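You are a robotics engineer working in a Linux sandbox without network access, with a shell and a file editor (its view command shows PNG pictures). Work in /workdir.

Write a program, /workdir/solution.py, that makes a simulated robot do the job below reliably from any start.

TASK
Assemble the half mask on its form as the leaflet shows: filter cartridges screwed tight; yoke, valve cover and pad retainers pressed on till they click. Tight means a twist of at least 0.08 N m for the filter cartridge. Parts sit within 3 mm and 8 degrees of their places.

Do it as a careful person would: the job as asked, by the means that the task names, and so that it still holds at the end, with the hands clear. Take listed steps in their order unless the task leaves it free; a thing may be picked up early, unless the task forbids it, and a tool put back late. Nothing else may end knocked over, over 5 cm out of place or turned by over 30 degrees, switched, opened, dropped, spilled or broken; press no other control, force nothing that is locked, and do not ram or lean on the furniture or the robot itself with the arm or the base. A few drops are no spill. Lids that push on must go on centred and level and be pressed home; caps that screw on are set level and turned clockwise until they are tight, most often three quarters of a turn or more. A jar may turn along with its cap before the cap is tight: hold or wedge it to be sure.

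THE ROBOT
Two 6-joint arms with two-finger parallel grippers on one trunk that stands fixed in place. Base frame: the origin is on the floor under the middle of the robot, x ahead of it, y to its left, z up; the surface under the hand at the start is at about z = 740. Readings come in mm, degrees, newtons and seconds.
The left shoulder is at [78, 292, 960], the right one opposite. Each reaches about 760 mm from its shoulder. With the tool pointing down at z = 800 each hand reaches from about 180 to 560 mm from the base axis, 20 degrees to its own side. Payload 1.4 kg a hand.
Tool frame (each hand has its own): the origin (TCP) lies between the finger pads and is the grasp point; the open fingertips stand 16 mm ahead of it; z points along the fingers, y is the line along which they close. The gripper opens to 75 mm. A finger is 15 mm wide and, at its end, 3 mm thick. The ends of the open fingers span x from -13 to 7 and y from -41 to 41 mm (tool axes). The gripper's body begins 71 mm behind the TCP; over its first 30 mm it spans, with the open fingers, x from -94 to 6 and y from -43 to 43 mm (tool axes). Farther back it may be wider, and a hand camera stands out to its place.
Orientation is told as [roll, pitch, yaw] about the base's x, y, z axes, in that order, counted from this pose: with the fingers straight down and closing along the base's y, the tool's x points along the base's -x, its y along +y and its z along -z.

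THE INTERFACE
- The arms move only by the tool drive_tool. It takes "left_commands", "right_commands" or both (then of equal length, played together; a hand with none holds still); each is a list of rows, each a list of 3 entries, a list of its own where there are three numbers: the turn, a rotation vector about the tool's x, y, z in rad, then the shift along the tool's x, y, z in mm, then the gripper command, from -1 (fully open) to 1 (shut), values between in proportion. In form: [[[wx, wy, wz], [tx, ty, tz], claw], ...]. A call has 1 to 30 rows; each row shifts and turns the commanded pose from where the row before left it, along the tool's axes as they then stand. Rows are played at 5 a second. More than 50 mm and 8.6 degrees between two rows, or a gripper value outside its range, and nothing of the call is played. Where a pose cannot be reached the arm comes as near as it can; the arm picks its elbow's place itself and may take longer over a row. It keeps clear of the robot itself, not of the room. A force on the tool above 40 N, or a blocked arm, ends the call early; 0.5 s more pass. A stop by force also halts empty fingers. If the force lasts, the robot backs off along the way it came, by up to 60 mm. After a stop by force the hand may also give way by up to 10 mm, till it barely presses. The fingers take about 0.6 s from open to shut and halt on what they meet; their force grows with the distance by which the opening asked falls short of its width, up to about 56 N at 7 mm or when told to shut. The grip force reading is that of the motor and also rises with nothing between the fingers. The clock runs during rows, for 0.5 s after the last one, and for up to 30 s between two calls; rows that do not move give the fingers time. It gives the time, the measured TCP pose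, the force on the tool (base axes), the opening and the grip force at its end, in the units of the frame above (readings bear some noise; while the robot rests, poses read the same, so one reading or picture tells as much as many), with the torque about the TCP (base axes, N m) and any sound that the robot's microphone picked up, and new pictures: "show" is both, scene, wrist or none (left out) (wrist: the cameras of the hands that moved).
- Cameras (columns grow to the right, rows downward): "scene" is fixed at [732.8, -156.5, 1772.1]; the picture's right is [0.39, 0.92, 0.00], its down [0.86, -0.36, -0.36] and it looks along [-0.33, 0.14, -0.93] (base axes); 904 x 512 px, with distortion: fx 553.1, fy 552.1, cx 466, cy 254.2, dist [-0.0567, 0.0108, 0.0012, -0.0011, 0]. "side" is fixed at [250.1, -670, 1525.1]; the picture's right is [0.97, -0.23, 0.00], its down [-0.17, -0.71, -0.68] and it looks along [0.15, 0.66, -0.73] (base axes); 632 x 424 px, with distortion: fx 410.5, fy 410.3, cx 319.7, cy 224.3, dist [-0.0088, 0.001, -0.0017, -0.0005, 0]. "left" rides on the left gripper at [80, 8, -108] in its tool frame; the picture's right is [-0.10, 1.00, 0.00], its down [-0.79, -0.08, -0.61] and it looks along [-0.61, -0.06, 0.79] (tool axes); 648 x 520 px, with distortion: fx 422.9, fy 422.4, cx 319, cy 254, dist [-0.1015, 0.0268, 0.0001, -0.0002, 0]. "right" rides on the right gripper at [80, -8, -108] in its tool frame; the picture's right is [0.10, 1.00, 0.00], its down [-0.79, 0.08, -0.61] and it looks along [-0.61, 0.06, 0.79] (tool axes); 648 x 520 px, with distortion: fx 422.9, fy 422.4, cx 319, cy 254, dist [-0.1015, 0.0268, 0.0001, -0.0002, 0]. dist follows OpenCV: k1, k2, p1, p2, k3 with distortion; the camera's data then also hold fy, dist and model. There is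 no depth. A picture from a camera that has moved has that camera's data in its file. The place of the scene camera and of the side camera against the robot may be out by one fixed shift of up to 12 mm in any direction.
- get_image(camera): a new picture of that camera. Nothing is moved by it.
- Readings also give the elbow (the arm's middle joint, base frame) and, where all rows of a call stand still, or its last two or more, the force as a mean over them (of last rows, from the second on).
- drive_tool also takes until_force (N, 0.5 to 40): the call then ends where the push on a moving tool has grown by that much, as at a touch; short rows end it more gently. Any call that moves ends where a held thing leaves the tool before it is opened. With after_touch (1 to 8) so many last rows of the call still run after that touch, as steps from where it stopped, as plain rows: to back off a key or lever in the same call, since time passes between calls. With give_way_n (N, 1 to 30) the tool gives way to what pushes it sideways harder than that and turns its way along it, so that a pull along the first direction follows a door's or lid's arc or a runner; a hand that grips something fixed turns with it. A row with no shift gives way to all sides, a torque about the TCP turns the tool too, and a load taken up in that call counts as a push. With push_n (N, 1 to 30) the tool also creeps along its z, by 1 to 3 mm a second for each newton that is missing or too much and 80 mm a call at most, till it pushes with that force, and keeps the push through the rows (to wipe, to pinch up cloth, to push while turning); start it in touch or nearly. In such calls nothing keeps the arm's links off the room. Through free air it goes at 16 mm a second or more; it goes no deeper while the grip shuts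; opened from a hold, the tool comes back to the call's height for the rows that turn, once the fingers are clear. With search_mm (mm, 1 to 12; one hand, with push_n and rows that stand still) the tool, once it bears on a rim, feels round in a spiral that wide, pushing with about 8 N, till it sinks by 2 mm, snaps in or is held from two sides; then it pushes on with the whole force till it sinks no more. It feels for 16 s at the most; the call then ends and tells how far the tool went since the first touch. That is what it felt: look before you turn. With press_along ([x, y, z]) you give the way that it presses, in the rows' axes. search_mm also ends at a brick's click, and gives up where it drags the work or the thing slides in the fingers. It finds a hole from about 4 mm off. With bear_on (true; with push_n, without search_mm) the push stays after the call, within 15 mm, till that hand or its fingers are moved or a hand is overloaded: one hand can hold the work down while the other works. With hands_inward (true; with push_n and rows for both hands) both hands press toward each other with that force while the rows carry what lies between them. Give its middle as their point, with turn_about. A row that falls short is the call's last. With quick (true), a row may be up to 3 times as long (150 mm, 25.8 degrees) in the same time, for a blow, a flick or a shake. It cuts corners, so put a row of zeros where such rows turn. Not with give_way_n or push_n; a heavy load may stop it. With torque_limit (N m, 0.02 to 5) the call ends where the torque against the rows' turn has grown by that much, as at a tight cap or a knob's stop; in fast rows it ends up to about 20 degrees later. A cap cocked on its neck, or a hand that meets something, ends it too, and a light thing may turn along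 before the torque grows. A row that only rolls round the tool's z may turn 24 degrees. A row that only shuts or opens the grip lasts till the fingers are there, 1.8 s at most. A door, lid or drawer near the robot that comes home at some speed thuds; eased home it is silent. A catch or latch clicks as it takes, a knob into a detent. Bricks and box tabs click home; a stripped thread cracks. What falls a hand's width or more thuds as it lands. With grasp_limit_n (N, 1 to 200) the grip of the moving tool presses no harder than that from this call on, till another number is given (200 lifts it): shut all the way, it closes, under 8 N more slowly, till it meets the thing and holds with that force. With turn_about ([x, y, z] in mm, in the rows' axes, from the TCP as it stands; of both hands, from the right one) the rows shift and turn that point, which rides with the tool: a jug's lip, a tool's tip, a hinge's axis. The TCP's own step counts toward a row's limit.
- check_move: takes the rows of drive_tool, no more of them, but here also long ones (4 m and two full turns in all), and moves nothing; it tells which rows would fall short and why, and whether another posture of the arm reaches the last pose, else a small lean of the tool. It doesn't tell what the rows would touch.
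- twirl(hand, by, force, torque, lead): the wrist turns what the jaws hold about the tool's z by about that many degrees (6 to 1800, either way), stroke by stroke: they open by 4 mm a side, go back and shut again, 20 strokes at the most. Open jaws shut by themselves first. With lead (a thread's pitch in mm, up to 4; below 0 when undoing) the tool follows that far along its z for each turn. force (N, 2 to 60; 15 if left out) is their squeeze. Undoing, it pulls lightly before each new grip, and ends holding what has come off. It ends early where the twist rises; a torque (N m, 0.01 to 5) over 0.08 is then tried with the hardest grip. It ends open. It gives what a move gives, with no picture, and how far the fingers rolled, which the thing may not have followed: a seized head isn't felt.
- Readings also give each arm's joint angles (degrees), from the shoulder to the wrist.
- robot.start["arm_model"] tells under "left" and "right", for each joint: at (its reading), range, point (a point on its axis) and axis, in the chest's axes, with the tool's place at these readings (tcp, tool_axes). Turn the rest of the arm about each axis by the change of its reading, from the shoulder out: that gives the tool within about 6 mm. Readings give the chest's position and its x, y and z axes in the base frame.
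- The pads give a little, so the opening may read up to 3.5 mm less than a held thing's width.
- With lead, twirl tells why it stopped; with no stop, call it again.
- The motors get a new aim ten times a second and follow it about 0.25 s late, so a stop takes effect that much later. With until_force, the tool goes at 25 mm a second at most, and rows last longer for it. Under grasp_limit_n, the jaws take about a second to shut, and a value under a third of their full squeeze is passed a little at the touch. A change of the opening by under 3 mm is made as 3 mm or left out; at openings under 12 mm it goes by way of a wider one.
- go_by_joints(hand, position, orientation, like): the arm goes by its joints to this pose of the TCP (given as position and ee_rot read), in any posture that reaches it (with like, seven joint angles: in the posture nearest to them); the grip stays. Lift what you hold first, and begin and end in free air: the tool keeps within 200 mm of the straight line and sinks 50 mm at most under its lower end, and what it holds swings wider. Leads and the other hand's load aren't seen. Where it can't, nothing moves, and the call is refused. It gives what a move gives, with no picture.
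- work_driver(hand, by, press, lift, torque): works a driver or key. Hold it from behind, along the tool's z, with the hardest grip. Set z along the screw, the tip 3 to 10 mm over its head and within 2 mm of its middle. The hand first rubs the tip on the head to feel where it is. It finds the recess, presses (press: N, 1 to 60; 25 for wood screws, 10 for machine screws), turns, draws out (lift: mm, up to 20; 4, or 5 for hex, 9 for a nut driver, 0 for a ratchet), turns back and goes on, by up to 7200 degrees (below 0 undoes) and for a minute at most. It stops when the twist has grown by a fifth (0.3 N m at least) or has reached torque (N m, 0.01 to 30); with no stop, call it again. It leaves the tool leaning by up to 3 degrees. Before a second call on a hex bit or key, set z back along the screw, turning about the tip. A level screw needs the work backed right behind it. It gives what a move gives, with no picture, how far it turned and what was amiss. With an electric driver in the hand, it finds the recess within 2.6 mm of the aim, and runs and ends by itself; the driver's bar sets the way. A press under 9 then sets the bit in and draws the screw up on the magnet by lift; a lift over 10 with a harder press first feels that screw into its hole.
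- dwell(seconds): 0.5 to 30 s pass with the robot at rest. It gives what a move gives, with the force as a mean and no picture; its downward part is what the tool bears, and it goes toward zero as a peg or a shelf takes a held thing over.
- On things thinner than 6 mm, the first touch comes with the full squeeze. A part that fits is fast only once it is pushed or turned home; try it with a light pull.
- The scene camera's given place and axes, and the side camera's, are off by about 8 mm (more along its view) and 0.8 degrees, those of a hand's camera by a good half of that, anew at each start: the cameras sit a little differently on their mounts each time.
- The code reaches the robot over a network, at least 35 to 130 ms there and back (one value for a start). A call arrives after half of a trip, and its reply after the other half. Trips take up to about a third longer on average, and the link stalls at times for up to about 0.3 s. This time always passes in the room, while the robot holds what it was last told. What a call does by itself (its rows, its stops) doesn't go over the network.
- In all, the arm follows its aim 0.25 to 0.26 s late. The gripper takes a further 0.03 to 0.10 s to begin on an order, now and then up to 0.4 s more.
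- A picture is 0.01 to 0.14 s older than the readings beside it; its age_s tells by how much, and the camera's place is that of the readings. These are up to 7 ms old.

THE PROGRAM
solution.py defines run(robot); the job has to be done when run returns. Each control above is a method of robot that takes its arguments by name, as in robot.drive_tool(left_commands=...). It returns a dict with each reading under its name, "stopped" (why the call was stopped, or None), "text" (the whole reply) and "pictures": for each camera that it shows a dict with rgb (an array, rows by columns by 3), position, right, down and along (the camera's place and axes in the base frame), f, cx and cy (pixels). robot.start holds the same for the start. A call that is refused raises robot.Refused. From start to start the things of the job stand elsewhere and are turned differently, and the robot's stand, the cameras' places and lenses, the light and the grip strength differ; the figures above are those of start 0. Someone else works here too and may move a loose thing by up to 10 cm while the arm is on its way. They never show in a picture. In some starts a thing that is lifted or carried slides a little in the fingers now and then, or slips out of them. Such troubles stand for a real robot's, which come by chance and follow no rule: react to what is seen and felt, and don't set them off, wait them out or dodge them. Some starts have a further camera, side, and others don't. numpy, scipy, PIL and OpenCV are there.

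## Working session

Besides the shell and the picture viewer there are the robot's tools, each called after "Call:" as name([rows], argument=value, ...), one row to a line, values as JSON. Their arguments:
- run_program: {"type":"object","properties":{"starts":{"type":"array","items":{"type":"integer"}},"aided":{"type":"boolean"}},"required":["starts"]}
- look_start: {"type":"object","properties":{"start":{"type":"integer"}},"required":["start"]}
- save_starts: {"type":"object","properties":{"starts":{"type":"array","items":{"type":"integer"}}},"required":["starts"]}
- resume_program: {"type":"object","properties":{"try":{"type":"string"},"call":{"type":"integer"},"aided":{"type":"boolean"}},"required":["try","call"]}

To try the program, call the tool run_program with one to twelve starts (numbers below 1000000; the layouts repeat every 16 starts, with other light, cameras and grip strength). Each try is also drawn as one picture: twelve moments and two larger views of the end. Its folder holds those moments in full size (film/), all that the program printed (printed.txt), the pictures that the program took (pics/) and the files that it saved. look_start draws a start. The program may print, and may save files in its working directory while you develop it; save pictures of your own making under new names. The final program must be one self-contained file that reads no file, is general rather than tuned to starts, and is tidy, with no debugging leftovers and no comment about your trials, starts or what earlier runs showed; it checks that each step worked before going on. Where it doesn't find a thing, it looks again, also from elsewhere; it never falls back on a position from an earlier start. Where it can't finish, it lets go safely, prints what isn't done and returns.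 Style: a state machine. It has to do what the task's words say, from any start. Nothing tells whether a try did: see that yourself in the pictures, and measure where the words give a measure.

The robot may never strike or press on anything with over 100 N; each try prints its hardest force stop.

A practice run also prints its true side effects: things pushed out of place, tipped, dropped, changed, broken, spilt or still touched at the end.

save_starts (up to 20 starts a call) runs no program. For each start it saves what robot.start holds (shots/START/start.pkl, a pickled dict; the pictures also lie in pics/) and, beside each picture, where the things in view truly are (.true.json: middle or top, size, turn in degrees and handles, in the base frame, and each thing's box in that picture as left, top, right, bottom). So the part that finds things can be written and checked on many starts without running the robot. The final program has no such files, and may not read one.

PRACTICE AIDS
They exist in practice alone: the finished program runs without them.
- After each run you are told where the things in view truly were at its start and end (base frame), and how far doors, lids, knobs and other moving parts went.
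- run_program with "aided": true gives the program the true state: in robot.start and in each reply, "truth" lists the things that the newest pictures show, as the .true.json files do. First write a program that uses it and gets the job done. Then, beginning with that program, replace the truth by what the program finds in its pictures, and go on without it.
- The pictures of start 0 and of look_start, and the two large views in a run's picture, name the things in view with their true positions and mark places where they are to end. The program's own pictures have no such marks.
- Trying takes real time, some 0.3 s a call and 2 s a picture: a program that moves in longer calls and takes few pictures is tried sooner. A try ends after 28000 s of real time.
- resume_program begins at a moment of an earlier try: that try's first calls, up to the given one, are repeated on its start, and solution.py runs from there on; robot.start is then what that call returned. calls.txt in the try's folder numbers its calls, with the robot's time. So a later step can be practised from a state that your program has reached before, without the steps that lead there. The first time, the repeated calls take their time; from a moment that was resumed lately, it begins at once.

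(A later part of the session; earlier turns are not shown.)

```bash
cd /workdir/dev; cat src/s10_math.py src/s20_shape.py src/s25_parts.py
```

```text
"""Assembles the half mask on its form, in the leaflet's order.

The scene camera finds the parts by their colours. Near a part or a seat, edge models are fitted to a hand camera's
picture; these fits steer the hand, and also calibrate the joints, whose readings are a few degrees out.
`Job` is the state machine; for each seat in turn it goes

    CHOOSE -> FETCH -> OFFER -> INSPECT -> (PRESS | SCREW) -> CHOOSE

by way of STAGE for a better grip, DRAG for a part beyond reach, HUNT for one that is lost, and RETAKE for one
that lies askew. A step that fails leads through RECOVER to a new SURVEY. Lengths are in mm, angles in degrees.
"""

import collections
import enum
import itertools

import cv2
import numpy as np
from scipy import ndimage
from scipy.spatial.transform import Rotation

# ---------------------------------------------------------------- rigid poses (4 x 4, mm)

X, Y, Z = np.eye(3)
DOWN = np.diag([-1.0, 1.0, -1.0])
DEG = np.pi / 180


def unit(v):
    return v / (np.linalg.norm(v, axis=-1, keepdims=True) + 1e-12)


def rot(vector):
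    return cv2.Rodrigues(np.array(vector, float))[0]


def rotvec(matrix):
    return Rotation.from_matrix(matrix[:3, :3]).as_rotvec()


def pose(at=(0, 0, 0), turn=np.eye(3)):
    T = np.eye(4)
    T[:3, :3], T[:3, 3] = turn, at
    return T


def upright(at, yaw=0.0):
    return pose(at, rot(Z * yaw * DEG))


def inv(T):
    return pose(-T[:3, :3].T @ T[:3, 3], T[:3, :3].T)


def apply(T, points):
    return np.asarray(points, float) @ T[:3, :3].T + T[:3, 3]


def moved(T, shift):
    return pose(T[:3, 3] + shift, T[:3, :3])


def turned(T, vector, about):
    R = rot(vector)
    return pose(about + R @ (T[:3, 3] - about), R @ T[:3, :3])


def yaw_of(T):
    return np.arctan2(T[1, 0] - T[0, 1], T[0, 0] + T[1, 1]) / DEG


def bearing_of(v):
    return np.arctan2(v[1], v[0]) / DEG


def lean_of(T):
    return np.arccos(np.clip(T[2, 2], -1, 1)) / DEG


def wrap(angle, period=360.0):
    return (angle + period / 2) % period - period / 2


def skew(v):
    return np.array([[0, -v[2], v[1]], [v[2], 0, -v[0]], [-v[1], v[0], 0]])


def better(*options):
    """Of tuples that begin with a score, the one that scores highest."""
    return max(options, key=lambda option: option[0])


def nearest_rotation(matrix):
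    u, _, vt = np.linalg.svd(matrix)
    return u @ vt


# ---------------------------------------------------------------- edge models

# How the colour changes on leaving a material across its outline (weights on R, G, B).
HUES = {
    "any": (0, 0, 0),
    "dark": (0.33, 0.33, 0.33),
    "light": (-0.33, -0.33, -0.33),
    "yellow": (-0.4, -0.3, 0.9),
    "orange": (-0.9, 0.3, 0.5),
    "blue": (1.1, 0.0, -0.9),
    "teal": (1.3, -0.3, -0.9),
    "magenta": (-0.5, 1.1, -0.3),
    "wood": (-0.9, 0.1, 0.7),
    "grey": (-1.0, 2.0, -1.0),
}
HUE_NAMES = list(HUES)
HUE_WEIGHTS = np.array(list(HUES.values()), np.float32)


class Shape:
    """A rigid body as sharp edges, curved surfaces (for outlines) and solids (for hiding)."""

    def __init__(self):
        self.edges, self.surfaces, self.solids = [], [], []

    def edge(self, points, tangents, face_a, face_b, hue, out=None, weight=1.0):
        """An edge between two faces; with `out` its hue holds even where both faces show."""
        painted = out is not None
        columns = [points, tangents, face_a, face_b, out if painted else np.add(face_a, face_b)]
        columns = [np.broadcast_to(np.asarray(c, float), np.shape(points)) for c in columns]
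        self.edges.append((np.stack(columns, 1), HUE_NAMES.index(hue), painted, weight))

    def ring(self, radius, z, face_a, face_b, hue, at=(0, 0), out=None, weight=1.0):
        """A level circle; its faces and `out` are given as (radial, upward) directions."""
        angle = np.linspace(0, 2 * np.pi, max(12, int(radius * 3.2)), endpoint=False)
        radial = np.c_[np.cos(angle), np.sin(angle), 0 * angle]
        a, b, out = [d and unit(radial * d[0] + Z * d[1]) for d in (face_a, face_b, out)]
        self.edge(radial * radius + (*at, z), np.cross(Z, radial), a, b, hue, out, weight)

    def line(self, start, end, face_a, face_b, hue, out=None, weight=1.0, step=1.8):
        start, end = np.array(start, float), np.array(end, float)
        n = max(2, int(np.linalg.norm(end - start) / step))
        points = start + (end - start) * (np.arange(n)[:, None] + 0.75) / (n + 0.5)
        self.edge(points, unit(end - start), face_a, face_b, hue, out, weight)

    def surface(self, grid, hue, weight=1.0):
        """A smooth surface as closed rings, from the bottom up, each anticlockwise."""
        around = np.roll(grid, -1, 1) - np.roll(grid, 1, 1)
        normals = unit(np.cross(around, np.gradient(grid, axis=0)))
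        self.surfaces.append((grid, normals, HUE_NAMES.index(hue), weight))

    def wall(self, radius, z0, z1, hue, at=(0, 0), weight=1.0):
        angle = np.linspace(0, 2 * np.pi, 72, endpoint=False)
        heights = np.linspace(z0 + 0.6, z1 - 0.6, max(2, int((z1 - z0) / 1.6)))
        x, y = at[0] + radius * np.cos(angle), at[1] + radius * np.sin(angle)
        self.surface(np.array([np.c_[x, y, 0 * x + z] for z in heights]), hue, weight)

    def tube(self, outer, z0, z1, at=(0, 0), inner=0.0):
        def inside(p):
            r, z = np.hypot(p[..., 0] - at[0], p[..., 1] - at[1]), p[..., 2]
            return (r < outer - 0.25) & (r >= inner + 0.25 * (inner > 0)) & (z > z0 + 0.25) & (z < z1 - 0.25)
        self.solids.append(inside)

    def block(self, low, high):
        low, high = np.add(low, 0.25), np.add(high, -0.25)
        self.solids.append(lambda p: ((p > low) & (p < high)).all(-1))

    def box(self, low, high, hue, weight=1.0, step=1.8, solid=True):
        ends = np.array([low, high], float)
        for k in range(3):
            i, j = (k + 1) % 3, (k + 2) % 3
            for a, b in itertools.product((0, 1), repeat=2):
                line = ends.copy()
                line[:, i], line[:, j] = ends[a, i], ends[b, j]
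                faces = np.eye(3)[i] * (2 * a - 1), np.eye(3)[j] * (2 * b - 1)
                self.line(*line, *faces, hue, weight=weight, step=step)
        if solid:
            self.block(low, high)

    def squashed(self, along, share):
        """This shape, shrunk to `share` of its size along a direction."""
        shape, M = Shape(), np.eye(3) + (share - 1) * np.outer(along, along)
        back = np.linalg.inv(M)
        shape.solids = [lambda p, inside=inside: inside(p @ back) for inside in self.solids]
        shape.edges = [(np.concatenate([data[:, :1] @ M, unit(data[:, 1:2] @ M), unit(data[:, 2:] @ back)], 1), *rest)
                       for data, *rest in self.edges]
        shape.surfaces = [(grid @ M, unit(normals @ back), *rest) for grid, normals, *rest in self.surfaces]
        return shape

    def hides(self, points, eye, reach=np.geomspace(0.7, 130, 44)):
        """Which of the points this shape hides from the eye (with a negative reach: lies behind)."""
        samples = points[:, None] + unit(eye - points)[:, None] * reach[:, None]
        hidden = np.zeros(len(points), bool)
        for inside in self.solids:
            hidden[~hidden] = inside(samples[~hidden]).any(1)
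        return hidden

    def seen_from(self, eye):
        """Visible edge points: places, outward normals across the view, hues and weights."""
        found = []
        for data, hue, painted, weight in self.edges:
            point, tangent, face_a, face_b, out = data.transpose(1, 0, 2)
            view = unit(eye - point)
            a, b = (face_a * view).sum(1), (face_b * view).sum(1)
            normal = np.cross(tangent, view)
            keep = (np.maximum(a, b) > 0.03) & (np.linalg.norm(normal, axis=1) > 0.15)
            normal = unit(normal) * np.sign((normal * out).sum(1))[:, None]
            outline = painted | (np.minimum(a, b) < 0)
            weights = weight * np.where(outline, 1.0, (0.25 if hue else 0.5) * (np.minimum(a, b) > 0.15))
            if hue and not painted:
                backed = outline & self.hides(point + 0.7 * normal, eye, -np.geomspace(1.5, 90, 24))
                outline, weights = outline & ~backed, np.where(backed, 0.3, 1.0) * weights
            keep &= weights > 0
            found.append((point[keep], normal[keep], (hue * outline)[keep], weights[keep]))
        for grid, normals, hue, weight in self.surfaces:
            facing = (normals * (eye - grid)).sum(-1)
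            for axis in (0, 1):
                after = np.roll(facing, -1, axis)
                crossing = facing * after < 0
                if axis == 0:
                    crossing[-1] = False
                share = (facing[crossing] / (facing - after)[crossing])[:, None]
                point, normal = [v[crossing] * (1 - share) + np.roll(v, -1, axis)[crossing] * share
                                 for v in (grid, normals)]
                n = len(point)
                found.append((point, unit(normal), np.full(n, hue), np.full(n, weight)))
        columns = [np.concatenate(c) for c in zip(*found)]
        shown = ~self.hides(columns[0], eye)
        return [c[shown] for c in columns]


# ---------------------------------------------------------------- the parts (origin under the middle, mm)

PORTS = {"left": (2.0, 40.0), "right": (2.0, -40.0), "chin": (-40.0, 0.0)}
LUG = (41.0, 0.0)
PLATE = np.array([95.0, 85.0, 10.0])
UPSLOPE = np.array([0.485, 0.0, 0.875])


def egg(length, width):
    t = np.linspace(0, 2 * np.pi, 96, endpoint=False)
    return np.c_[length * np.cos(t), width * np.sin(t) * (1 - 0.258 * np.cos(t))]


def loft(shape, base, scales, heights):
    """Adds a solid whose sections are scaled copies of `base`, and gives its rings."""
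    angles, radii = np.arctan2(base[:, 1], base[:, 0]), np.hypot(*base.T)

    def inside(p):
        limit = np.interp(np.arctan2(p[..., 1], p[..., 0]), angles, radii, period=2 * np.pi)
        scale = np.interp(p[..., 2] + 0.5, heights, scales, left=0, right=0)
        return np.hypot(p[..., 0], p[..., 1]) < limit * scale - 0.6

    shape.solids.append(inside)
    return np.array([np.c_[base * k, np.full(len(base), z)] for k, z in zip(scales, heights)])


def dome(shape, base, foot, height, squareness):
    t = np.linspace(0, 1.45, 16)
    return loft(shape, base, np.cos(t) ** squareness[0], foot + height * np.sin(t) ** squareness[1])


def seam(shape, ring, hue, out):
    tangents = unit(np.roll(ring, -1, 0) - np.roll(ring, 1, 0))
    face = unit(np.cross(tangents, Z) + 0.12 * Z)
    shape.edge(ring, tangents, face, face, hue, out)


def facepiece_shape():
    shape, base, u = Shape(), egg(67.2, 57.16), np.linspace(0, 1, 14)
    skirt = loft(shape, base, 1 - 0.112 * u + 0.11 * u * (1 - u), 40.7 * u)
    shape.surface(skirt[1:], "teal")
    seam(shape, skirt[-1], "teal", Z)
    shape.surface(dome(shape, 0.888 * base, 40.7, 14.45, (0.3, 1.15)), "any", weight=0.4)
    for at in PORTS.values():
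        shape.tube(19, 30, 58.4, at)
        shape.tube(15, 40, 62.6, at)
        shape.tube(15, 40, 66.4, at, inner=11.2)
        shape.ring(9.48, 62.6, (0, 1), (0, 1), "dark", at, out=(1, 0))
        shape.ring(11.2, 66.63, (0, 1), (-1, 0), "dark", at, out=(1, 0))
        shape.ring(15, 66.4, (0, 1), (1, 0), "any", at)
        shape.ring(18.97, 58.4, (0, 1), (1, 0), "any", at)
        shape.wall(15.03, 62, 66, "any", at)
        shape.wall(19, 46, 58.4, "any", at)
        for (along, across), end, side in itertools.product(((X, Y), (Y, X)), (-1, 1), (-1, 1)):
            middle = np.array([*at, 62.64]) + across * side * 1.24
            shape.line(middle + along * end * 2.3, middle + along * end * 9, Z, Z, "dark", out=-across * side)
    shape.box((LUG[0] - 3.26, -7.73, 45), (LUG[0] + 3.26, 7.73, 62.1), "any", weight=1.5)
    return shape


def form_shape():
    shape = Shape()
    shape.box((-94.8, -85, 0.6), (94.8, 85, PLATE[2]), "dark", step=2.5)
    rings = dome(shape, egg(61.8, 51.4) + (0.6, 0), PLATE[2], 35.5, (0.39, 0.73))
    shape.surface(rings, "wood")
    seam(shape, rings[0], "wood", -Z)
    return shape


def leaflet_shape():
    """A card that leans back from its lower edge."""
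    shape, face = Shape(), np.cross(UPSLOPE, Y)
    shape.line(-210 * Y, 210 * Y, face, face, "grey", out=-UPSLOPE, step=6)
    for side in (-Y, Y):
        shape.line(210 * side, 210 * side + 200 * UPSLOPE, face, face, "any", out=side, step=6)
    return shape


def valve_shape(hue):
    shape = Shape()
    shape.tube(10.4, 0, 0.9)
    shape.tube(4.35, 0, 15.05)
    shape.ring(10.4, 0, (1, 0), (0, -1), hue)
    shape.ring(10.4, 0.9, (1, 0), (0, 1), hue)
    shape.wall(4.45, 3, 14.5, "any")
    shape.ring(4.16, 15.05, (1, 0), (0, 1), "any")
    return shape


def can_shape(radius, height, bevel, hue, rings=()):
    shape = Shape()
    shape.tube(radius, 0, height - bevel)
    shape.wall(radius, 0, height - 2 * bevel, hue)
    shape.ring(radius, 0, (1, 0), (0, -1), hue)
    shape.ring(radius - bevel, height - bevel, (1, 0), (0, 1), hue)
    for inner in rings:
        shape.ring(inner, height, (0, 1), (0, 1), "any", out=(1, 0), weight=0.5)
    return shape


def cartridge_shape():
    shape = Shape()
    shape.tube(18, 0, 11)
    shape.tube(26, 10.2, 31.7)
    shape.tube(28.3, 25, 30)
    shape.tube(26, 10.2, 35.6, inner=22.7)
    shape.ring(20.88, 31.65, (0, 1), (0, 1), "dark", out=(1, 0))
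    shape.ring(22.64, 35.8, (0, 1), (-1, 0), "dark", out=(1, 0))
    shape.ring(25.98, 35.8, (0, 1), (1, 0), "any")
    shape.ring(28.7, 30.6, (0, 1), (1, 0), "grey", weight=0.4)
    shape.ring(26, 12.45, (1, 0), (1, 0), "magenta", out=(0, -1))
    shape.ring(26, 23.35, (1, 0), (1, 0), "magenta", out=(0, 1))
    shape.wall(26.1, 12.45, 23.35, "magenta")
    shape.ring(26.1, 10.2, (1, 0), (0, -1), "any", weight=0.5)
    shape.ring(17.95, 0, (1, 0), (0, -1), "any", weight=0.4)
    return shape


def yoke_shape():
    shape = Shape()
    socket, eyelet = ((12.1, 7.33), (8.4, 3.76), 0), ((5, 9.92), (1.94, 6.95), 2.3)
    for middle, (half, hole, foot) in ((0, socket), (-41, eyelet), (41, eyelet)):
        low, high = (middle - half[0], -half[1], foot), (middle + half[0], half[1], 12.05)
        shape.box(low, high, "dark")
        corners = [np.array([middle + i * hole[0], j * hole[1], 12.05])
                   for i, j in ((-1, -1), (1, -1), (1, 1), (-1, 1))]
        for a, b in zip(corners, corners[1:] + corners[:1]):
            inward = np.cross(Z, unit(b - a))
            shape.line(a, b, Z, inward, "light", out=inward, weight=0.7)
    for end, side, (z, face) in itertools.product((-1, 1), (-1, 1), ((2.7, -Z), (12.0, Z))):
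        shape.line((12.1 * end, 5.74 * side, z), (36 * end, 5.74 * side, z), side * Y, face, "dark")
    shape.block((-37, -5.74, 2.7), (37, 5.74, 12))
    return shape


# ---------------------------------------------------------------- the hand (tool frame, mm)

SIDE = {"left": 1.0, "right": -1.0}
TIP = np.array([7.0, 0.0, 16.0])


def finger_corners(width, side):
    """A finger's corners: outer edge from the base to the tip, then the pad's far edge back to the base."""
    corners = np.array([[7, 24.1, -60], [7.08, 24.08, -51], [7, 7.39, -10.66], [7, 2.69, 16],
                        [7, -0.2, 16], [-6.4, -0.14, 16], [-62.15, 2.26, -50], [-70, 3, -60], [7, 2.7, -60]])
    corners[:, 1] = side * (width / 2 + corners[:, 1])
    return corners


def fingers_shape(hand, width):
    """The outline of the open fingers, by which a hand's camera finds its own place."""
    shape = Shape()
    for side in (-1, 1):
        c = finger_corners(width, side)
        for a, b, share, out in ((2, 1, 0.8, Y), (3, 2, 1, Y), (4, 5, 1, -Y), (5, 6, 0.6, -Y)):
            shape.line(c[a], c[a] + share * (c[b] - c[a]), X, X, "dark", out=out * side, step=1.2)
        shape.line(c[3], c[4], X, X, "dark", out=Z)
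    carrier = [(6.5, SIDE[hand] * (width / 2 - inward), -62.08) for inward in (33, 20)]
    shape.line(*carrier, X, X, "dark", out=Z, step=1.2)
    return shape
```

```bash
cd /workdir/dev; cat src/s30_fit.py src/s40_kinematics.py src/s55_things.py
```

```text
# ---------------------------------------------------------------- pictures and model fitting

class Picture:
    """One picture with its camera; `pose` is the camera's given place in the base frame."""

    def __init__(self, data):
        self.rgb = cv2.GaussianBlur(data["rgb"].astype(np.float32), (0, 0), 0.6)
        self.focal = np.array([data["f"], data.get("fy", data["f"])], float)
        self.centre = np.array([data["cx"], data["cy"]], float)
        self.dist = np.array(data.get("dist", np.zeros(5)), float)
        axes = np.array([data["right"], data["down"], data["along"]], float).T
        self.pose = pose(data["position"], nearest_rotation(axes))
        self.size = np.array(self.rgb.shape[1::-1])
        self.blocked = np.zeros(self.rgb.shape[:2], np.uint8)
        self.tool = None

    def project(self, points):
        """Pixels of points in the camera's frame."""
        k1, k2, p1, p2, k3 = self.dist
        x, y = (np.clip(points[..., i] / np.maximum(points[..., 2], 1.0), -3, 3) for i in (0, 1))
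        r2 = x * x + y * y
        bend = np.minimum(r2, 1.5)
        radial = 1 + bend * (k1 + bend * (k2 + bend * k3))
        u = x * radial + 2 * p1 * x * y + p2 * (r2 + 2 * x * x)
        v = y * radial + 2 * p2 * x * y + p1 * (r2 + 2 * y * y)
        return np.stack([u, v], -1) * self.focal + self.centre

    def sample(self, pixels, image=None):
        pixels = pixels.astype(np.float32)
        return cv2.remap(self.rgb if image is None else image, pixels[..., 0], pixels[..., 1],
                         cv2.INTER_LINEAR, borderMode=cv2.BORDER_REPLICATE)

    def mask_hand(self, eye, width):
        """Mark what the hand covers; `eye` is the camera's pose in the tool frame."""
        self.tool, patches = eye, [[(6.5, y, z) for y, z in ((-75, -62), (75, -62), (75, -105), (-75, -105))]]
        for side in (-1, 1):
            corners = finger_corners(width, side)
            patches += [corners[[0, 1, 2, 3, 4, 8]], corners[4:], corners[:8]]
        for corners in patches:
            border = np.concatenate([np.linspace(a, b, 8) for a, b in zip(corners, np.roll(corners, -1, 0))])
            cv2.fillPoly(self.blocked, [np.rint(self.project(apply(inv(eye), border))).astype(np.int32)], 1)
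        self.blocked = cv2.dilate(self.blocked, np.ones((7, 7), np.uint8))

    def mask_balls(self, balls):
        """Mark what spheres (x, y, z, radius; base frame) cover."""
        seen = apply(inv(self.pose), balls[:, :3])
        for (u, v), (x, y, z), radius in zip(self.project(seen), seen, balls[:, 3]):
            if z > radius:
                stretch = np.sqrt(np.linalg.norm((x, y, z)) / z)
                cv2.circle(self.blocked, (int(u), int(v)), int(radius * self.focal[0] / z * stretch), 1, -1)

    def shows(self, points):
        """Which points (camera frame) lie in the picture and are not behind the hand."""
        pixels = self.project(points)
        inside = ((pixels > 3) & (pixels < self.size - 4)).all(-1) & (points[..., 2] > 20)
        u, v = np.moveaxis(np.clip(pixels, 0, self.size - 1).astype(int), -1, 0)
        in_front = self.tool is not None and apply(self.tool, points)[..., 0] > TIP[0] + 3
        return inside & ((self.blocked[v, u] == 0) | in_front)


class Outline:
    """The edge points of a shape at pose T (camera frame) that a picture should show."""

    def __init__(self, picture, shape, T, hiders=(), most=900):
        points, normals, hues, weights = shape.seen_from(inv(T)[:3, 3])
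        seen = apply(T, points)
        pixels = picture.project(seen)
        keep = picture.shows(seen)
        for other, place in hiders:
            back = inv(place)
            keep[keep] = ~other.hides(apply(back, seen[keep]), back[:3, 3], np.arange(1.0, 150, 2.0))
        keep = np.flatnonzero(keep)
        keep = keep[np.linspace(0, len(keep) - 1, min(most, len(keep))).astype(int)]
        self.points, self.pixels, self.hues, self.weights = (v[keep] for v in (points, pixels, hues, weights))
        seen, normals = seen[keep], normals[keep] @ T[:3, :3].T
        along = unit(picture.project(seen + 0.1 * unit(np.cross(normals, seen))) - self.pixels)
        across = along[:, ::-1] * (1, -1)
        self.across = across * np.sign((across * (picture.project(seen + 0.1 * normals) - self.pixels)).sum(1))[:, None]
        self.along = along


def contrast(slope, level, hues):
    """Edge strength (about 0 to 1) from colour slopes across an edge and the local brightness."""
    weights = HUE_WEIGHTS[hues].reshape((len(hues),) + (1,) * (slope.ndim - 2) + (3,))
    plain = 0.5 * np.sqrt((slope ** 2).mean(-1))
    strength = np.where(weights.any(-1), (slope * weights).sum(-1), plain)
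    return strength, np.clip(np.tanh(strength / (0.06 * (level + 25))), 0, 1)


def edge_candidates(picture, outline, reach, count=4):
    """For each outline point the best few edges across it: offsets (px) and strengths."""
    steps = np.arange(-reach - 1, reach + 1.01, 0.5)
    line = outline.pixels[:, None] + outline.across[:, None] * steps[:, None]
    colour = sum(picture.sample(line + outline.along[:, None] * t) for t in (-1.3, 0, 1.3)) / 3
    level = ndimage.uniform_filter1d(colour.mean(-1), 9, axis=1)[:, 1:-1]
    raw, strength = contrast(colour[:, 2:] - colour[:, :-2], level, outline.hues)
    before, here, after = raw[:, :-2], raw[:, 1:-1], raw[:, 2:]
    strength = strength[:, 1:-1] * ((here > before) & (here >= after))
    offsets = steps[2:-2] + 0.25 * (after - before) / np.maximum(2 * here - before - after, 1e-3) * (strength > 0)
    best = np.argsort(-strength * np.exp(-0.5 * (offsets / reach) ** 2), axis=1)[:, :count]
    return np.take_along_axis(offsets, best, 1), np.take_along_axis(strength, best, 1)


def best_shift(picture, outline, reach):
    """The picture shift (px) that lays an outline best on the edges."""
    stride = 2 if reach > 12 else 1
    smooth = cv2.GaussianBlur(picture.rgb, (0, 0), 0.6 * stride)
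    slopes = np.dstack([cv2.Sobel(smooth, cv2.CV_32F, *d, scale=1 / 8) for d in ((1, 0), (0, 1))] + [smooth.mean(-1)])
    slopes[picture.blocked > 0, :6] = 0
    grid = np.arange(-reach, reach + 1, stride)
    shifts = np.stack(np.meshgrid(grid, grid), -1).reshape(-1, 2)
    pick = np.linspace(0, len(outline.pixels) - 1, min(260, len(outline.pixels))).astype(int)
    u, v = np.moveaxis(np.clip(np.rint(outline.pixels[pick, None]).astype(int) + shifts, 0, picture.size - 1), -1, 0)
    local, across = slopes[v, u], outline.across[pick, None, :].astype(np.float32)
    slope = local[..., :3] * across[..., :1] + local[..., 3:6] * across[..., 1:]
    sideways = np.abs(local[..., :3] * across[..., 1:] - local[..., 3:6] * across[..., :1]).mean(-1)
    straight = 1 / (1 + (2 * sideways / (np.abs(slope).mean(-1) + 0.5)) ** 2)
    weights = outline.weights[pick] * np.where(outline.hues[pick] > 0, 1.0, 0.5)
    scores = weights @ (contrast(slope, local[..., 6], outline.hues[pick])[1] * straight) / weights.sum()
    scores *= 1 - 0.1 * (shifts ** 2).sum(1) / reach ** 2
    return shifts[scores.argmax()]


def spread(T, shift=(0, 0, 0), turn=(0, 0, 0), camera_shift=0.0, camera_turn=0.0):
    """Covariance of a pose T (camera frame): its own play (mm, degrees, own axes) and the camera's."""
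    own = np.kron(np.eye(2), T[:3, :3]) * np.r_[np.multiply(turn, np.ones(3)) * DEG, np.multiply(shift, np.ones(3))]
    camera = np.block([[np.eye(3) * camera_turn * DEG, np.zeros((3, 3))],
                       [-skew(T[:3, 3]) * camera_turn * DEG, np.eye(3) * camera_shift]])
    return own @ own.T + camera @ camera.T + np.diag([1e-8] * 3 + [1e-4] * 3)


def difference(T, T0):
    return np.r_[rotvec(T[:3, :3] @ T0[:3, :3].T), T[:3, 3] - T0[:3, 3]]


def stepped(T, step):
    return pose(T[:3, 3] + step[3:], rot(step[:3]) @ T[:3, :3])


def pixel_jacobian(picture, T, points):
    seen = apply(T, points)
    flat = np.stack([picture.project(seen + 0.05 * e) - picture.project(seen - 0.05 * e) for e in np.eye(3)], -1) * 10
    return np.concatenate([np.cross((seen - T[:3, 3])[:, None], flat), flat], -1)


class Fit:
    """A shape laid on a picture: pose T in the camera's frame, its covariance, and how well it fits."""

    def __init__(self, picture, shape, guess, covariance, search=0, hiders=(), start=None, reaches=(7, 4, 3)):
        self.T, self.covariance, self.score, self.count = guess if start is None else start, covariance, 0.0, 0
        prior = np.linalg.inv(covariance)
        if search:
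            outline = Outline(picture, shape, self.T, hiders)
            if len(outline.points) < 12:
                return
            shift = best_shift(picture, outline, search)
            J = pixel_jacobian(picture, self.T, outline.points).reshape(-1, 6)
            weight = 2.0 / len(outline.points)
            pull = weight * J.T @ np.tile(shift, len(J) // 2)
            self.T = stepped(self.T, np.linalg.solve(weight * J.T @ J + prior, pull))
        for reach in reaches:
            outline = Outline(picture, shape, self.T, hiders)
            if len(outline.points) < 12:
                self.score = 0.0
                return
            offsets, strengths = edge_candidates(picture, outline, reach)
            J = (pixel_jacobian(picture, self.T, outline.points) * outline.across[..., None]).sum(1)
            error, step = difference(self.T, guess), np.zeros(6)
            for width in np.geomspace(reach * 0.45, max(0.6, reach * 0.2), 7):
                miss = offsets - (J @ step)[:, None]
                belief = strengths ** 2 * np.exp(-0.5 * (miss / width) ** 2)
                belief /= belief.sum(1, keepdims=True) + 0.06
                weight = outline.weights * belief.sum(1) / (6 * width ** 2)
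                pull = outline.weights * (belief * miss).sum(1) / (6 * width ** 2)
                information = (J.T * weight) @ J + prior
                step += np.linalg.solve(information, J.T @ pull - prior @ (error + step))
            self.T = stepped(self.T, step)
        miss = offsets - (J @ step)[:, None]
        hits = (np.minimum(strengths * 2.5, 1) * np.exp(-0.5 * (miss / 0.9) ** 2)).max(1)
        self.score, self.count = float(np.average(hits, weights=outline.weights)), len(hits)
        self.covariance = np.linalg.inv(information)
        self.surprise = float(np.sqrt((error + step) @ prior @ (error + step)))


def best_fit(attempts):
    """The first of the fits that is plainly right, else the best of them all."""
    fits = []
    for fit in attempts:
        if fit.score > 0.82:
            return fit
        fits.append(fit)
    return max(fits, key=lambda fit: fit.score)


# ---------------------------------------------------------------- arm geometry

LIMITS = np.array([[-148, 173], [-88, 118], [31, 175], [-88, 88], [2, 178], [-118, 118]], float)
STIFFNESS = np.array([80.0, 80, 80, 10, 10, 10])  # N m / rad
UPPER_ARM, FOREARM, ELBOW_OFFSET, WRIST, HAND, TCP_OFFSET = 264.0, 245.0, 60.0, 73.9, 166.4, 44.0


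def waist(hand):
    return np.array([60.0, 300.0 * SIDE[hand], 960.0])


def chain(hand, q):
    """Tool pose at joint angles q (degrees), with each joint's axis and a point on it."""
    s, (a, b, c, d, e, f) = SIDE[hand], np.multiply(q, DEG)
    out, normal = np.array([np.cos(a), -s * np.sin(a), 0]), np.array([s * np.sin(a), np.cos(a), 0])

    def link(angle):
        return out * np.sin(angle) + Z * np.cos(angle)

    shoulder = waist(hand) + 20 * out
    elbow = shoulder + UPPER_ARM * link(b)
    wrist = elbow + FOREARM * link(b + c) + ELBOW_OFFSET * link(b + c - np.pi / 2)
    ahead, back = link(b + c + d), link(b + c + d + np.pi / 2)
    palm = wrist + WRIST * ahead
    z = ahead * np.sin(e) - s * normal * np.cos(e)
    x = back * np.cos(f) - s * np.cross(z, back) * np.sin(f)
    T = pose(palm + HAND * z + TCP_OFFSET * x, np.c_[x, np.cross(z, x), z])
    axes = np.array([-s * Z, normal, normal, normal, -s * back, -s * z])
    return T, axes, np.array([waist(hand), shoulder, elbow, wrist, palm, palm])


def joints_for(hand, T):
    """Joint angles for tool poses (any leading shape); NaN where the arm is too short."""
    s, x, z = SIDE[hand], T[..., :3, 0], T[..., :3, 2]
    palm = T[..., :3, 3] - TCP_OFFSET * x - HAND * z - waist(hand)
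    bearing = np.arctan2(palm[..., 1], palm[..., 0])
    out = np.stack([np.cos(bearing), np.sin(bearing), 0 * bearing], -1)
    tilt = np.arctan2((z * out).sum(-1), -z[..., 2])
    sideways = np.arcsin(np.clip(z[..., 1] * out[..., 0] - z[..., 0] * out[..., 1], -1, 1))
    r, h = np.hypot(palm[..., 0], palm[..., 1]) - WRIST * np.sin(tilt) - 20, palm[..., 2] + WRIST * np.cos(tilt)
    lower = np.hypot(FOREARM, ELBOW_OFFSET)
    cosine = (r * r + h * h - UPPER_ARM ** 2 - lower ** 2) / (2 * UPPER_ARM * lower)
    bend = np.where(cosine < 1, np.arccos(np.clip(cosine, -1, 1)), np.nan)
    shoulder = np.arctan2(r, h) - np.arctan2(lower * np.sin(bend), UPPER_ARM + lower * np.cos(bend))
    elbow = bend + np.arctan2(ELBOW_OFFSET, FOREARM)
    back = -out * np.cos(tilt)[..., None] - Z * np.sin(tilt)[..., None]
    roll = np.arctan2((np.cross(back, x) * z).sum(-1), (back * x).sum(-1))
    wrist = np.pi - tilt - shoulder - elbow
    return np.stack([-s * bearing, shoulder, elbow, wrist, np.pi / 2 + s * sideways, -s * roll], -1) / DEG


def slack(q):
    """Degrees to the nearest joint limit; negative where a pose is out of reach.
    The elbow's count less, as a straight arm is unsteady."""
    return np.nan_to_num(np.minimum(q - LIMITS[:, 0], LIMITS[:, 1] - q) * (1, 1, 0.65, 1, 1, 1), nan=-99).min(-1)


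# ---------------------------------------------------------------- things, grips and obstacles

def raised(T, height):
    return moved(T, Z * height)


def leaning(azimuth, tilt):
    """Tool axes that point `tilt` degrees off the vertical toward `azimuth` and close level."""
    return rot(Z * azimuth * DEG) @ rot(-Y * tilt * DEG) @ DOWN


class Kind:
    """A sort of part. `holds` are (x, y, width, azimuths, cost); the fingertips go `level` mm over its foot."""

    TILTS = np.r_[np.arange(-25, 45, 3.0), np.arange(46.5, 52, 1.5), np.arange(52, 61.0)]
    AROUND = np.arange(-180, 180, 5.0)

    def __init__(self, name, shape, radius, height, width=0.0, level=0.0, ledge=0.0, squeeze=20.0, period=0.0,
                 softness=0.0, weight=0.0, holds=None, lumps=None):
        self.name, self.shape, self.radius, self.height, self.ledge = name, shape, radius, height, ledge
        self.level, self.squeeze, self.period, self.softness, self.weight = level, squeeze, period, softness, weight
        self.lumps, self.middle = np.array(lumps or [(0, 0, 0, 0, radius, height)], float), Z * height / 2
        self.grips, self.tilts, self.widths, self.costs = map(np.array, zip(*[
            (self.grip(x, y, azimuth, tilt, span), tilt, span, cost(azimuth) + 0.4 * max(tilt - 45, 0))
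            for x, y, span, azimuths, cost in holds or [(0, 0, width, self.AROUND, lambda azimuth: 0)]
            for azimuth in azimuths for tilt in self.TILTS]))

    def grip(self, x, y, azimuth, tilt, width=0.0):
        """The tool's pose in the part's frame, with the fingers' lowest corner just short of (x, y).
        The flattest grips, which serve to reach far, take the part higher up and nearer to the robot."""
        R, stretch = leaning(azimuth, tilt), np.clip((tilt - 45) / 8, 0, 1)
        corner = TIP if tilt >= 0 else TIP - 13.4 * X
        short = np.clip((45 - tilt) / 10, 0, 5) + 0.06 * width * stretch if tilt >= 0 else -4.0
        level = self.level + stretch * max(0.72 * self.height - 2.5 - self.level, 0)
        return pose((x, y, level) - R @ corner - short * rot(Z * azimuth * DEG)[:, 0], R)

    def tumbles(self, middle):
        """Poses in which this part may have come to lie about a point. Only the round ones are thought to overturn."""
        for lean in (0, 20) if self.period else np.linspace(0, 180, 9):
            for azimuth in np.linspace(0, 2 * np.pi, max(1, round(14 * np.sin(lean * DEG))), endpoint=False):
                for yaw in np.arange(0, max(self.period, 1), 20):
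                    R = rot(rot(Z * azimuth)[:, 0] * lean * DEG) @ rot(Z * yaw * DEG)
                    yield pose(middle - R @ self.middle, R)

    def lumps_at(self, T):
        """Rounded boxes that stand for this part at a pose: x, y, yaw, half length, half width, radius, top."""
        middles = apply(T, np.c_[self.lumps[:, :2], self.lumps[:, 5]])
        return np.c_[middles[:, :2], np.full(len(middles), yaw_of(T)), self.lumps[:, 2:5], middles[:, 2]]


def port_hold(x, y):
    """Fingers on a port bear the facepiece best where they close along the line to its middle."""
    return x, y, 30.7, Kind.AROUND, lambda azimuth: 10 * abs(np.cos(np.arctan2(y, x) - azimuth * DEG)) ** 2


FORM = Kind("form", form_shape(), 128, 46, period=360,
            lumps=[(0, 0, *PLATE[:2], 0, 10), (-8, 0, 0, 0, 54, 46), (20, 0, 0, 0, 42, 46)])
LEAFLET = Kind("leaflet", leaflet_shape(), 220, 260, period=360,
               lumps=[(12 * k + 80, 0, 80, 212, 0, 21.7 * (k + 1)) for k in range(12)])
FACEPIECE = Kind("facepiece", facepiece_shape(), 67, 67, level=63, ledge=7, squeeze=45, period=360, weight=0.7,
                 holds=[port_hold(*at) for at in PORTS.values()],
                 lumps=[(-8, 0, 0, 0, 60, 42), (20, 0, 0, 0, 47, 42), (-8, 0, 0, 0, 50, 56), (18, 0, 0, 0, 40, 56)]
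                 + [(*LUG, 3.3, 7.7, 0, 62)]
                 + [(*at, 0, 0, radius, top) for at in PORTS.values() for radius, top in ((19, 58.6), (15.4, 67))])
YOKE = Kind("yoke", yoke_shape(), 47, 12, level=3.5, squeeze=35, period=180, lumps=[(0, 0, 46, 10, 0, 12)],
            holds=[(x * end, 0, width, (90 + 90 * end,), lambda azimuth, cost=cost: cost)
                   for end in (-1, 1) for x, width, cost in ((0, 14.7, 0), (24, 11.5, 4), (41, 19.8, 9))])
OUTLET = Kind("outlet valve", valve_shape("orange"), 10.5, 16, width=9, level=8, squeeze=20, softness=0.25)
INLET = Kind("inlet valve", valve_shape("yellow"), 10.5, 16, width=9, level=8, squeeze=20, softness=0.25)
COVER = Kind("valve cover", can_shape(18.9, 24.85, 0.1, "dark", (15.34,)), 19, 25, width=38, level=11, squeeze=25)
CARTRIDGE = Kind("cartridge", cartridge_shape(), 29, 36, width=57.5, level=20, squeeze=25, weight=0.5)
PAD = Kind("dust pad", can_shape(22, 9.8, 0.4, "any"), 22, 10, width=44, level=6.3, squeeze=8, softness=0.35)
RETAINER = Kind("retainer", can_shape(29.5, 13.4, 0.2, "blue", (26.25, 13.7, 12.0)), 29.5, 13.5,
                width=59, level=4, squeeze=20)


class Thing:
    """One part: where it stands, and whether it is missing, loose, held, fixed, or stray (lying anyhow)."""

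    def __init__(self, kind, room):
        self.kind, self.room, self.slot, self.state, self.lean = kind, room, room.add(), "missing", np.eye(4)
        self.bad_grips = []

    def stands(self, T, doubt, lift=0.3, state="loose"):
        keyed = bool(self.kind.period)
        self.room.put(self.slot, T if keyed else pose(T[:3, 3]), (doubt, doubt, lift, 0.8 * doubt * keyed))
        self.state, self.lean = state, inv(self.room.place(self.slot)) @ T if state == "stray" else np.eye(4)

    def loosen(self, doubt, lift=0.0):
        self.room.loosen(self.slot, (doubt, doubt, lift, 0.8 * doubt * bool(self.kind.period)))

    @property
    def place(self):
        return self.room.place(self.slot) @ self.lean

    @property
    def standing(self):
        return self.state in ("loose", "fixed")


def hand_points(hand, width):
    """Spheres (x, y, z, radius) on the hand's outside, in the tool frame."""
    points = []
    for side in (-1, 1):
        c = finger_corners(width, side)
        for a, b, n in ((4, 8, 10), (3, 2, 4), (2, 1, 4), (4, 5, 3), (5, 6, 8)):
            points += [(*p, 0) for p in np.linspace(c[a], c[b], n)]
        points += [(x, side * y, z, 3) for x in (4, -44, -91) for y, z in ((max(width / 2 + 22, 40), -65), (45, -98))]
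    points += [(x, y, -68, 3) for x in (4, -91) for y in (-20, 0, 20)]
    points += [(-44, 0, z, radius) for z, radius in ((-125, 38), (-166, 38), (-225, 55))]
    points += [(x, 8 * SIDE[hand], -110, radius) for x, radius in ((20, 8), (40, 8), (60, 8), (82, 12))]
    return np.array(points, float)


def arm_balls(hand, q, width):
    """Spheres that cover a whole arm, in the base frame."""
    T, axes, joints = chain(hand, q)
    links = [(*p, 62) for a, b in zip(joints[1:4], joints[2:5]) for p in np.linspace(a, b, 8)]
    motors = [(*joints[2], 100), (*joints[4], 90), (*joints[4] + 60 * SIDE[hand] * axes[4], 80)]
    return np.vstack([links, motors, carried(T, hand_points(hand, width)) + (0, 0, 0, 30)])


def clearances(points, lumps):
    """Distance from spheres (any leading shape, by 4) to the nearest of the lumps."""
    x, y, yaw, length, breadth, radius, top = lumps.T.astype(np.float32)
    points = points.astype(np.float32)
    dx, dy, cos, sin = points[..., :1] - x, points[..., 1:2] - y, np.cos(yaw * DEG), np.sin(yaw * DEG)
    along, across = np.abs(dx * cos + dy * sin) - length, np.abs(dy * cos - dx * sin) - breadth
    aside = np.hypot(np.maximum(along, 0), np.maximum(across, 0)) - radius
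    above = points[..., 2:3] - top
    distance = np.where((aside > 0) & (above > 0), np.hypot(aside, above), np.maximum(aside, above))
    return distance.min(-1) - points[..., 3]


def level_gaps(places, lumps, radius=0.0):
    """Distance, seen from above, from circles round the places to the nearest of the lumps."""
    flat = np.asarray(places, float)[..., :2]
    return clearances(np.concatenate([flat, np.broadcast_to((-1e3, radius), flat.shape)], -1), lumps)


def carried(poses, points):
    """Spheres given in the tool frame, at each of the tool's poses."""
    centres = points[:, :3] @ np.swapaxes(poses[..., :3, :3], -1, -2) + poses[..., None, :3, 3]
    return np.concatenate([centres, np.broadcast_to(points[:, 3:], centres.shape[:-1] + (1,))], -1)
```

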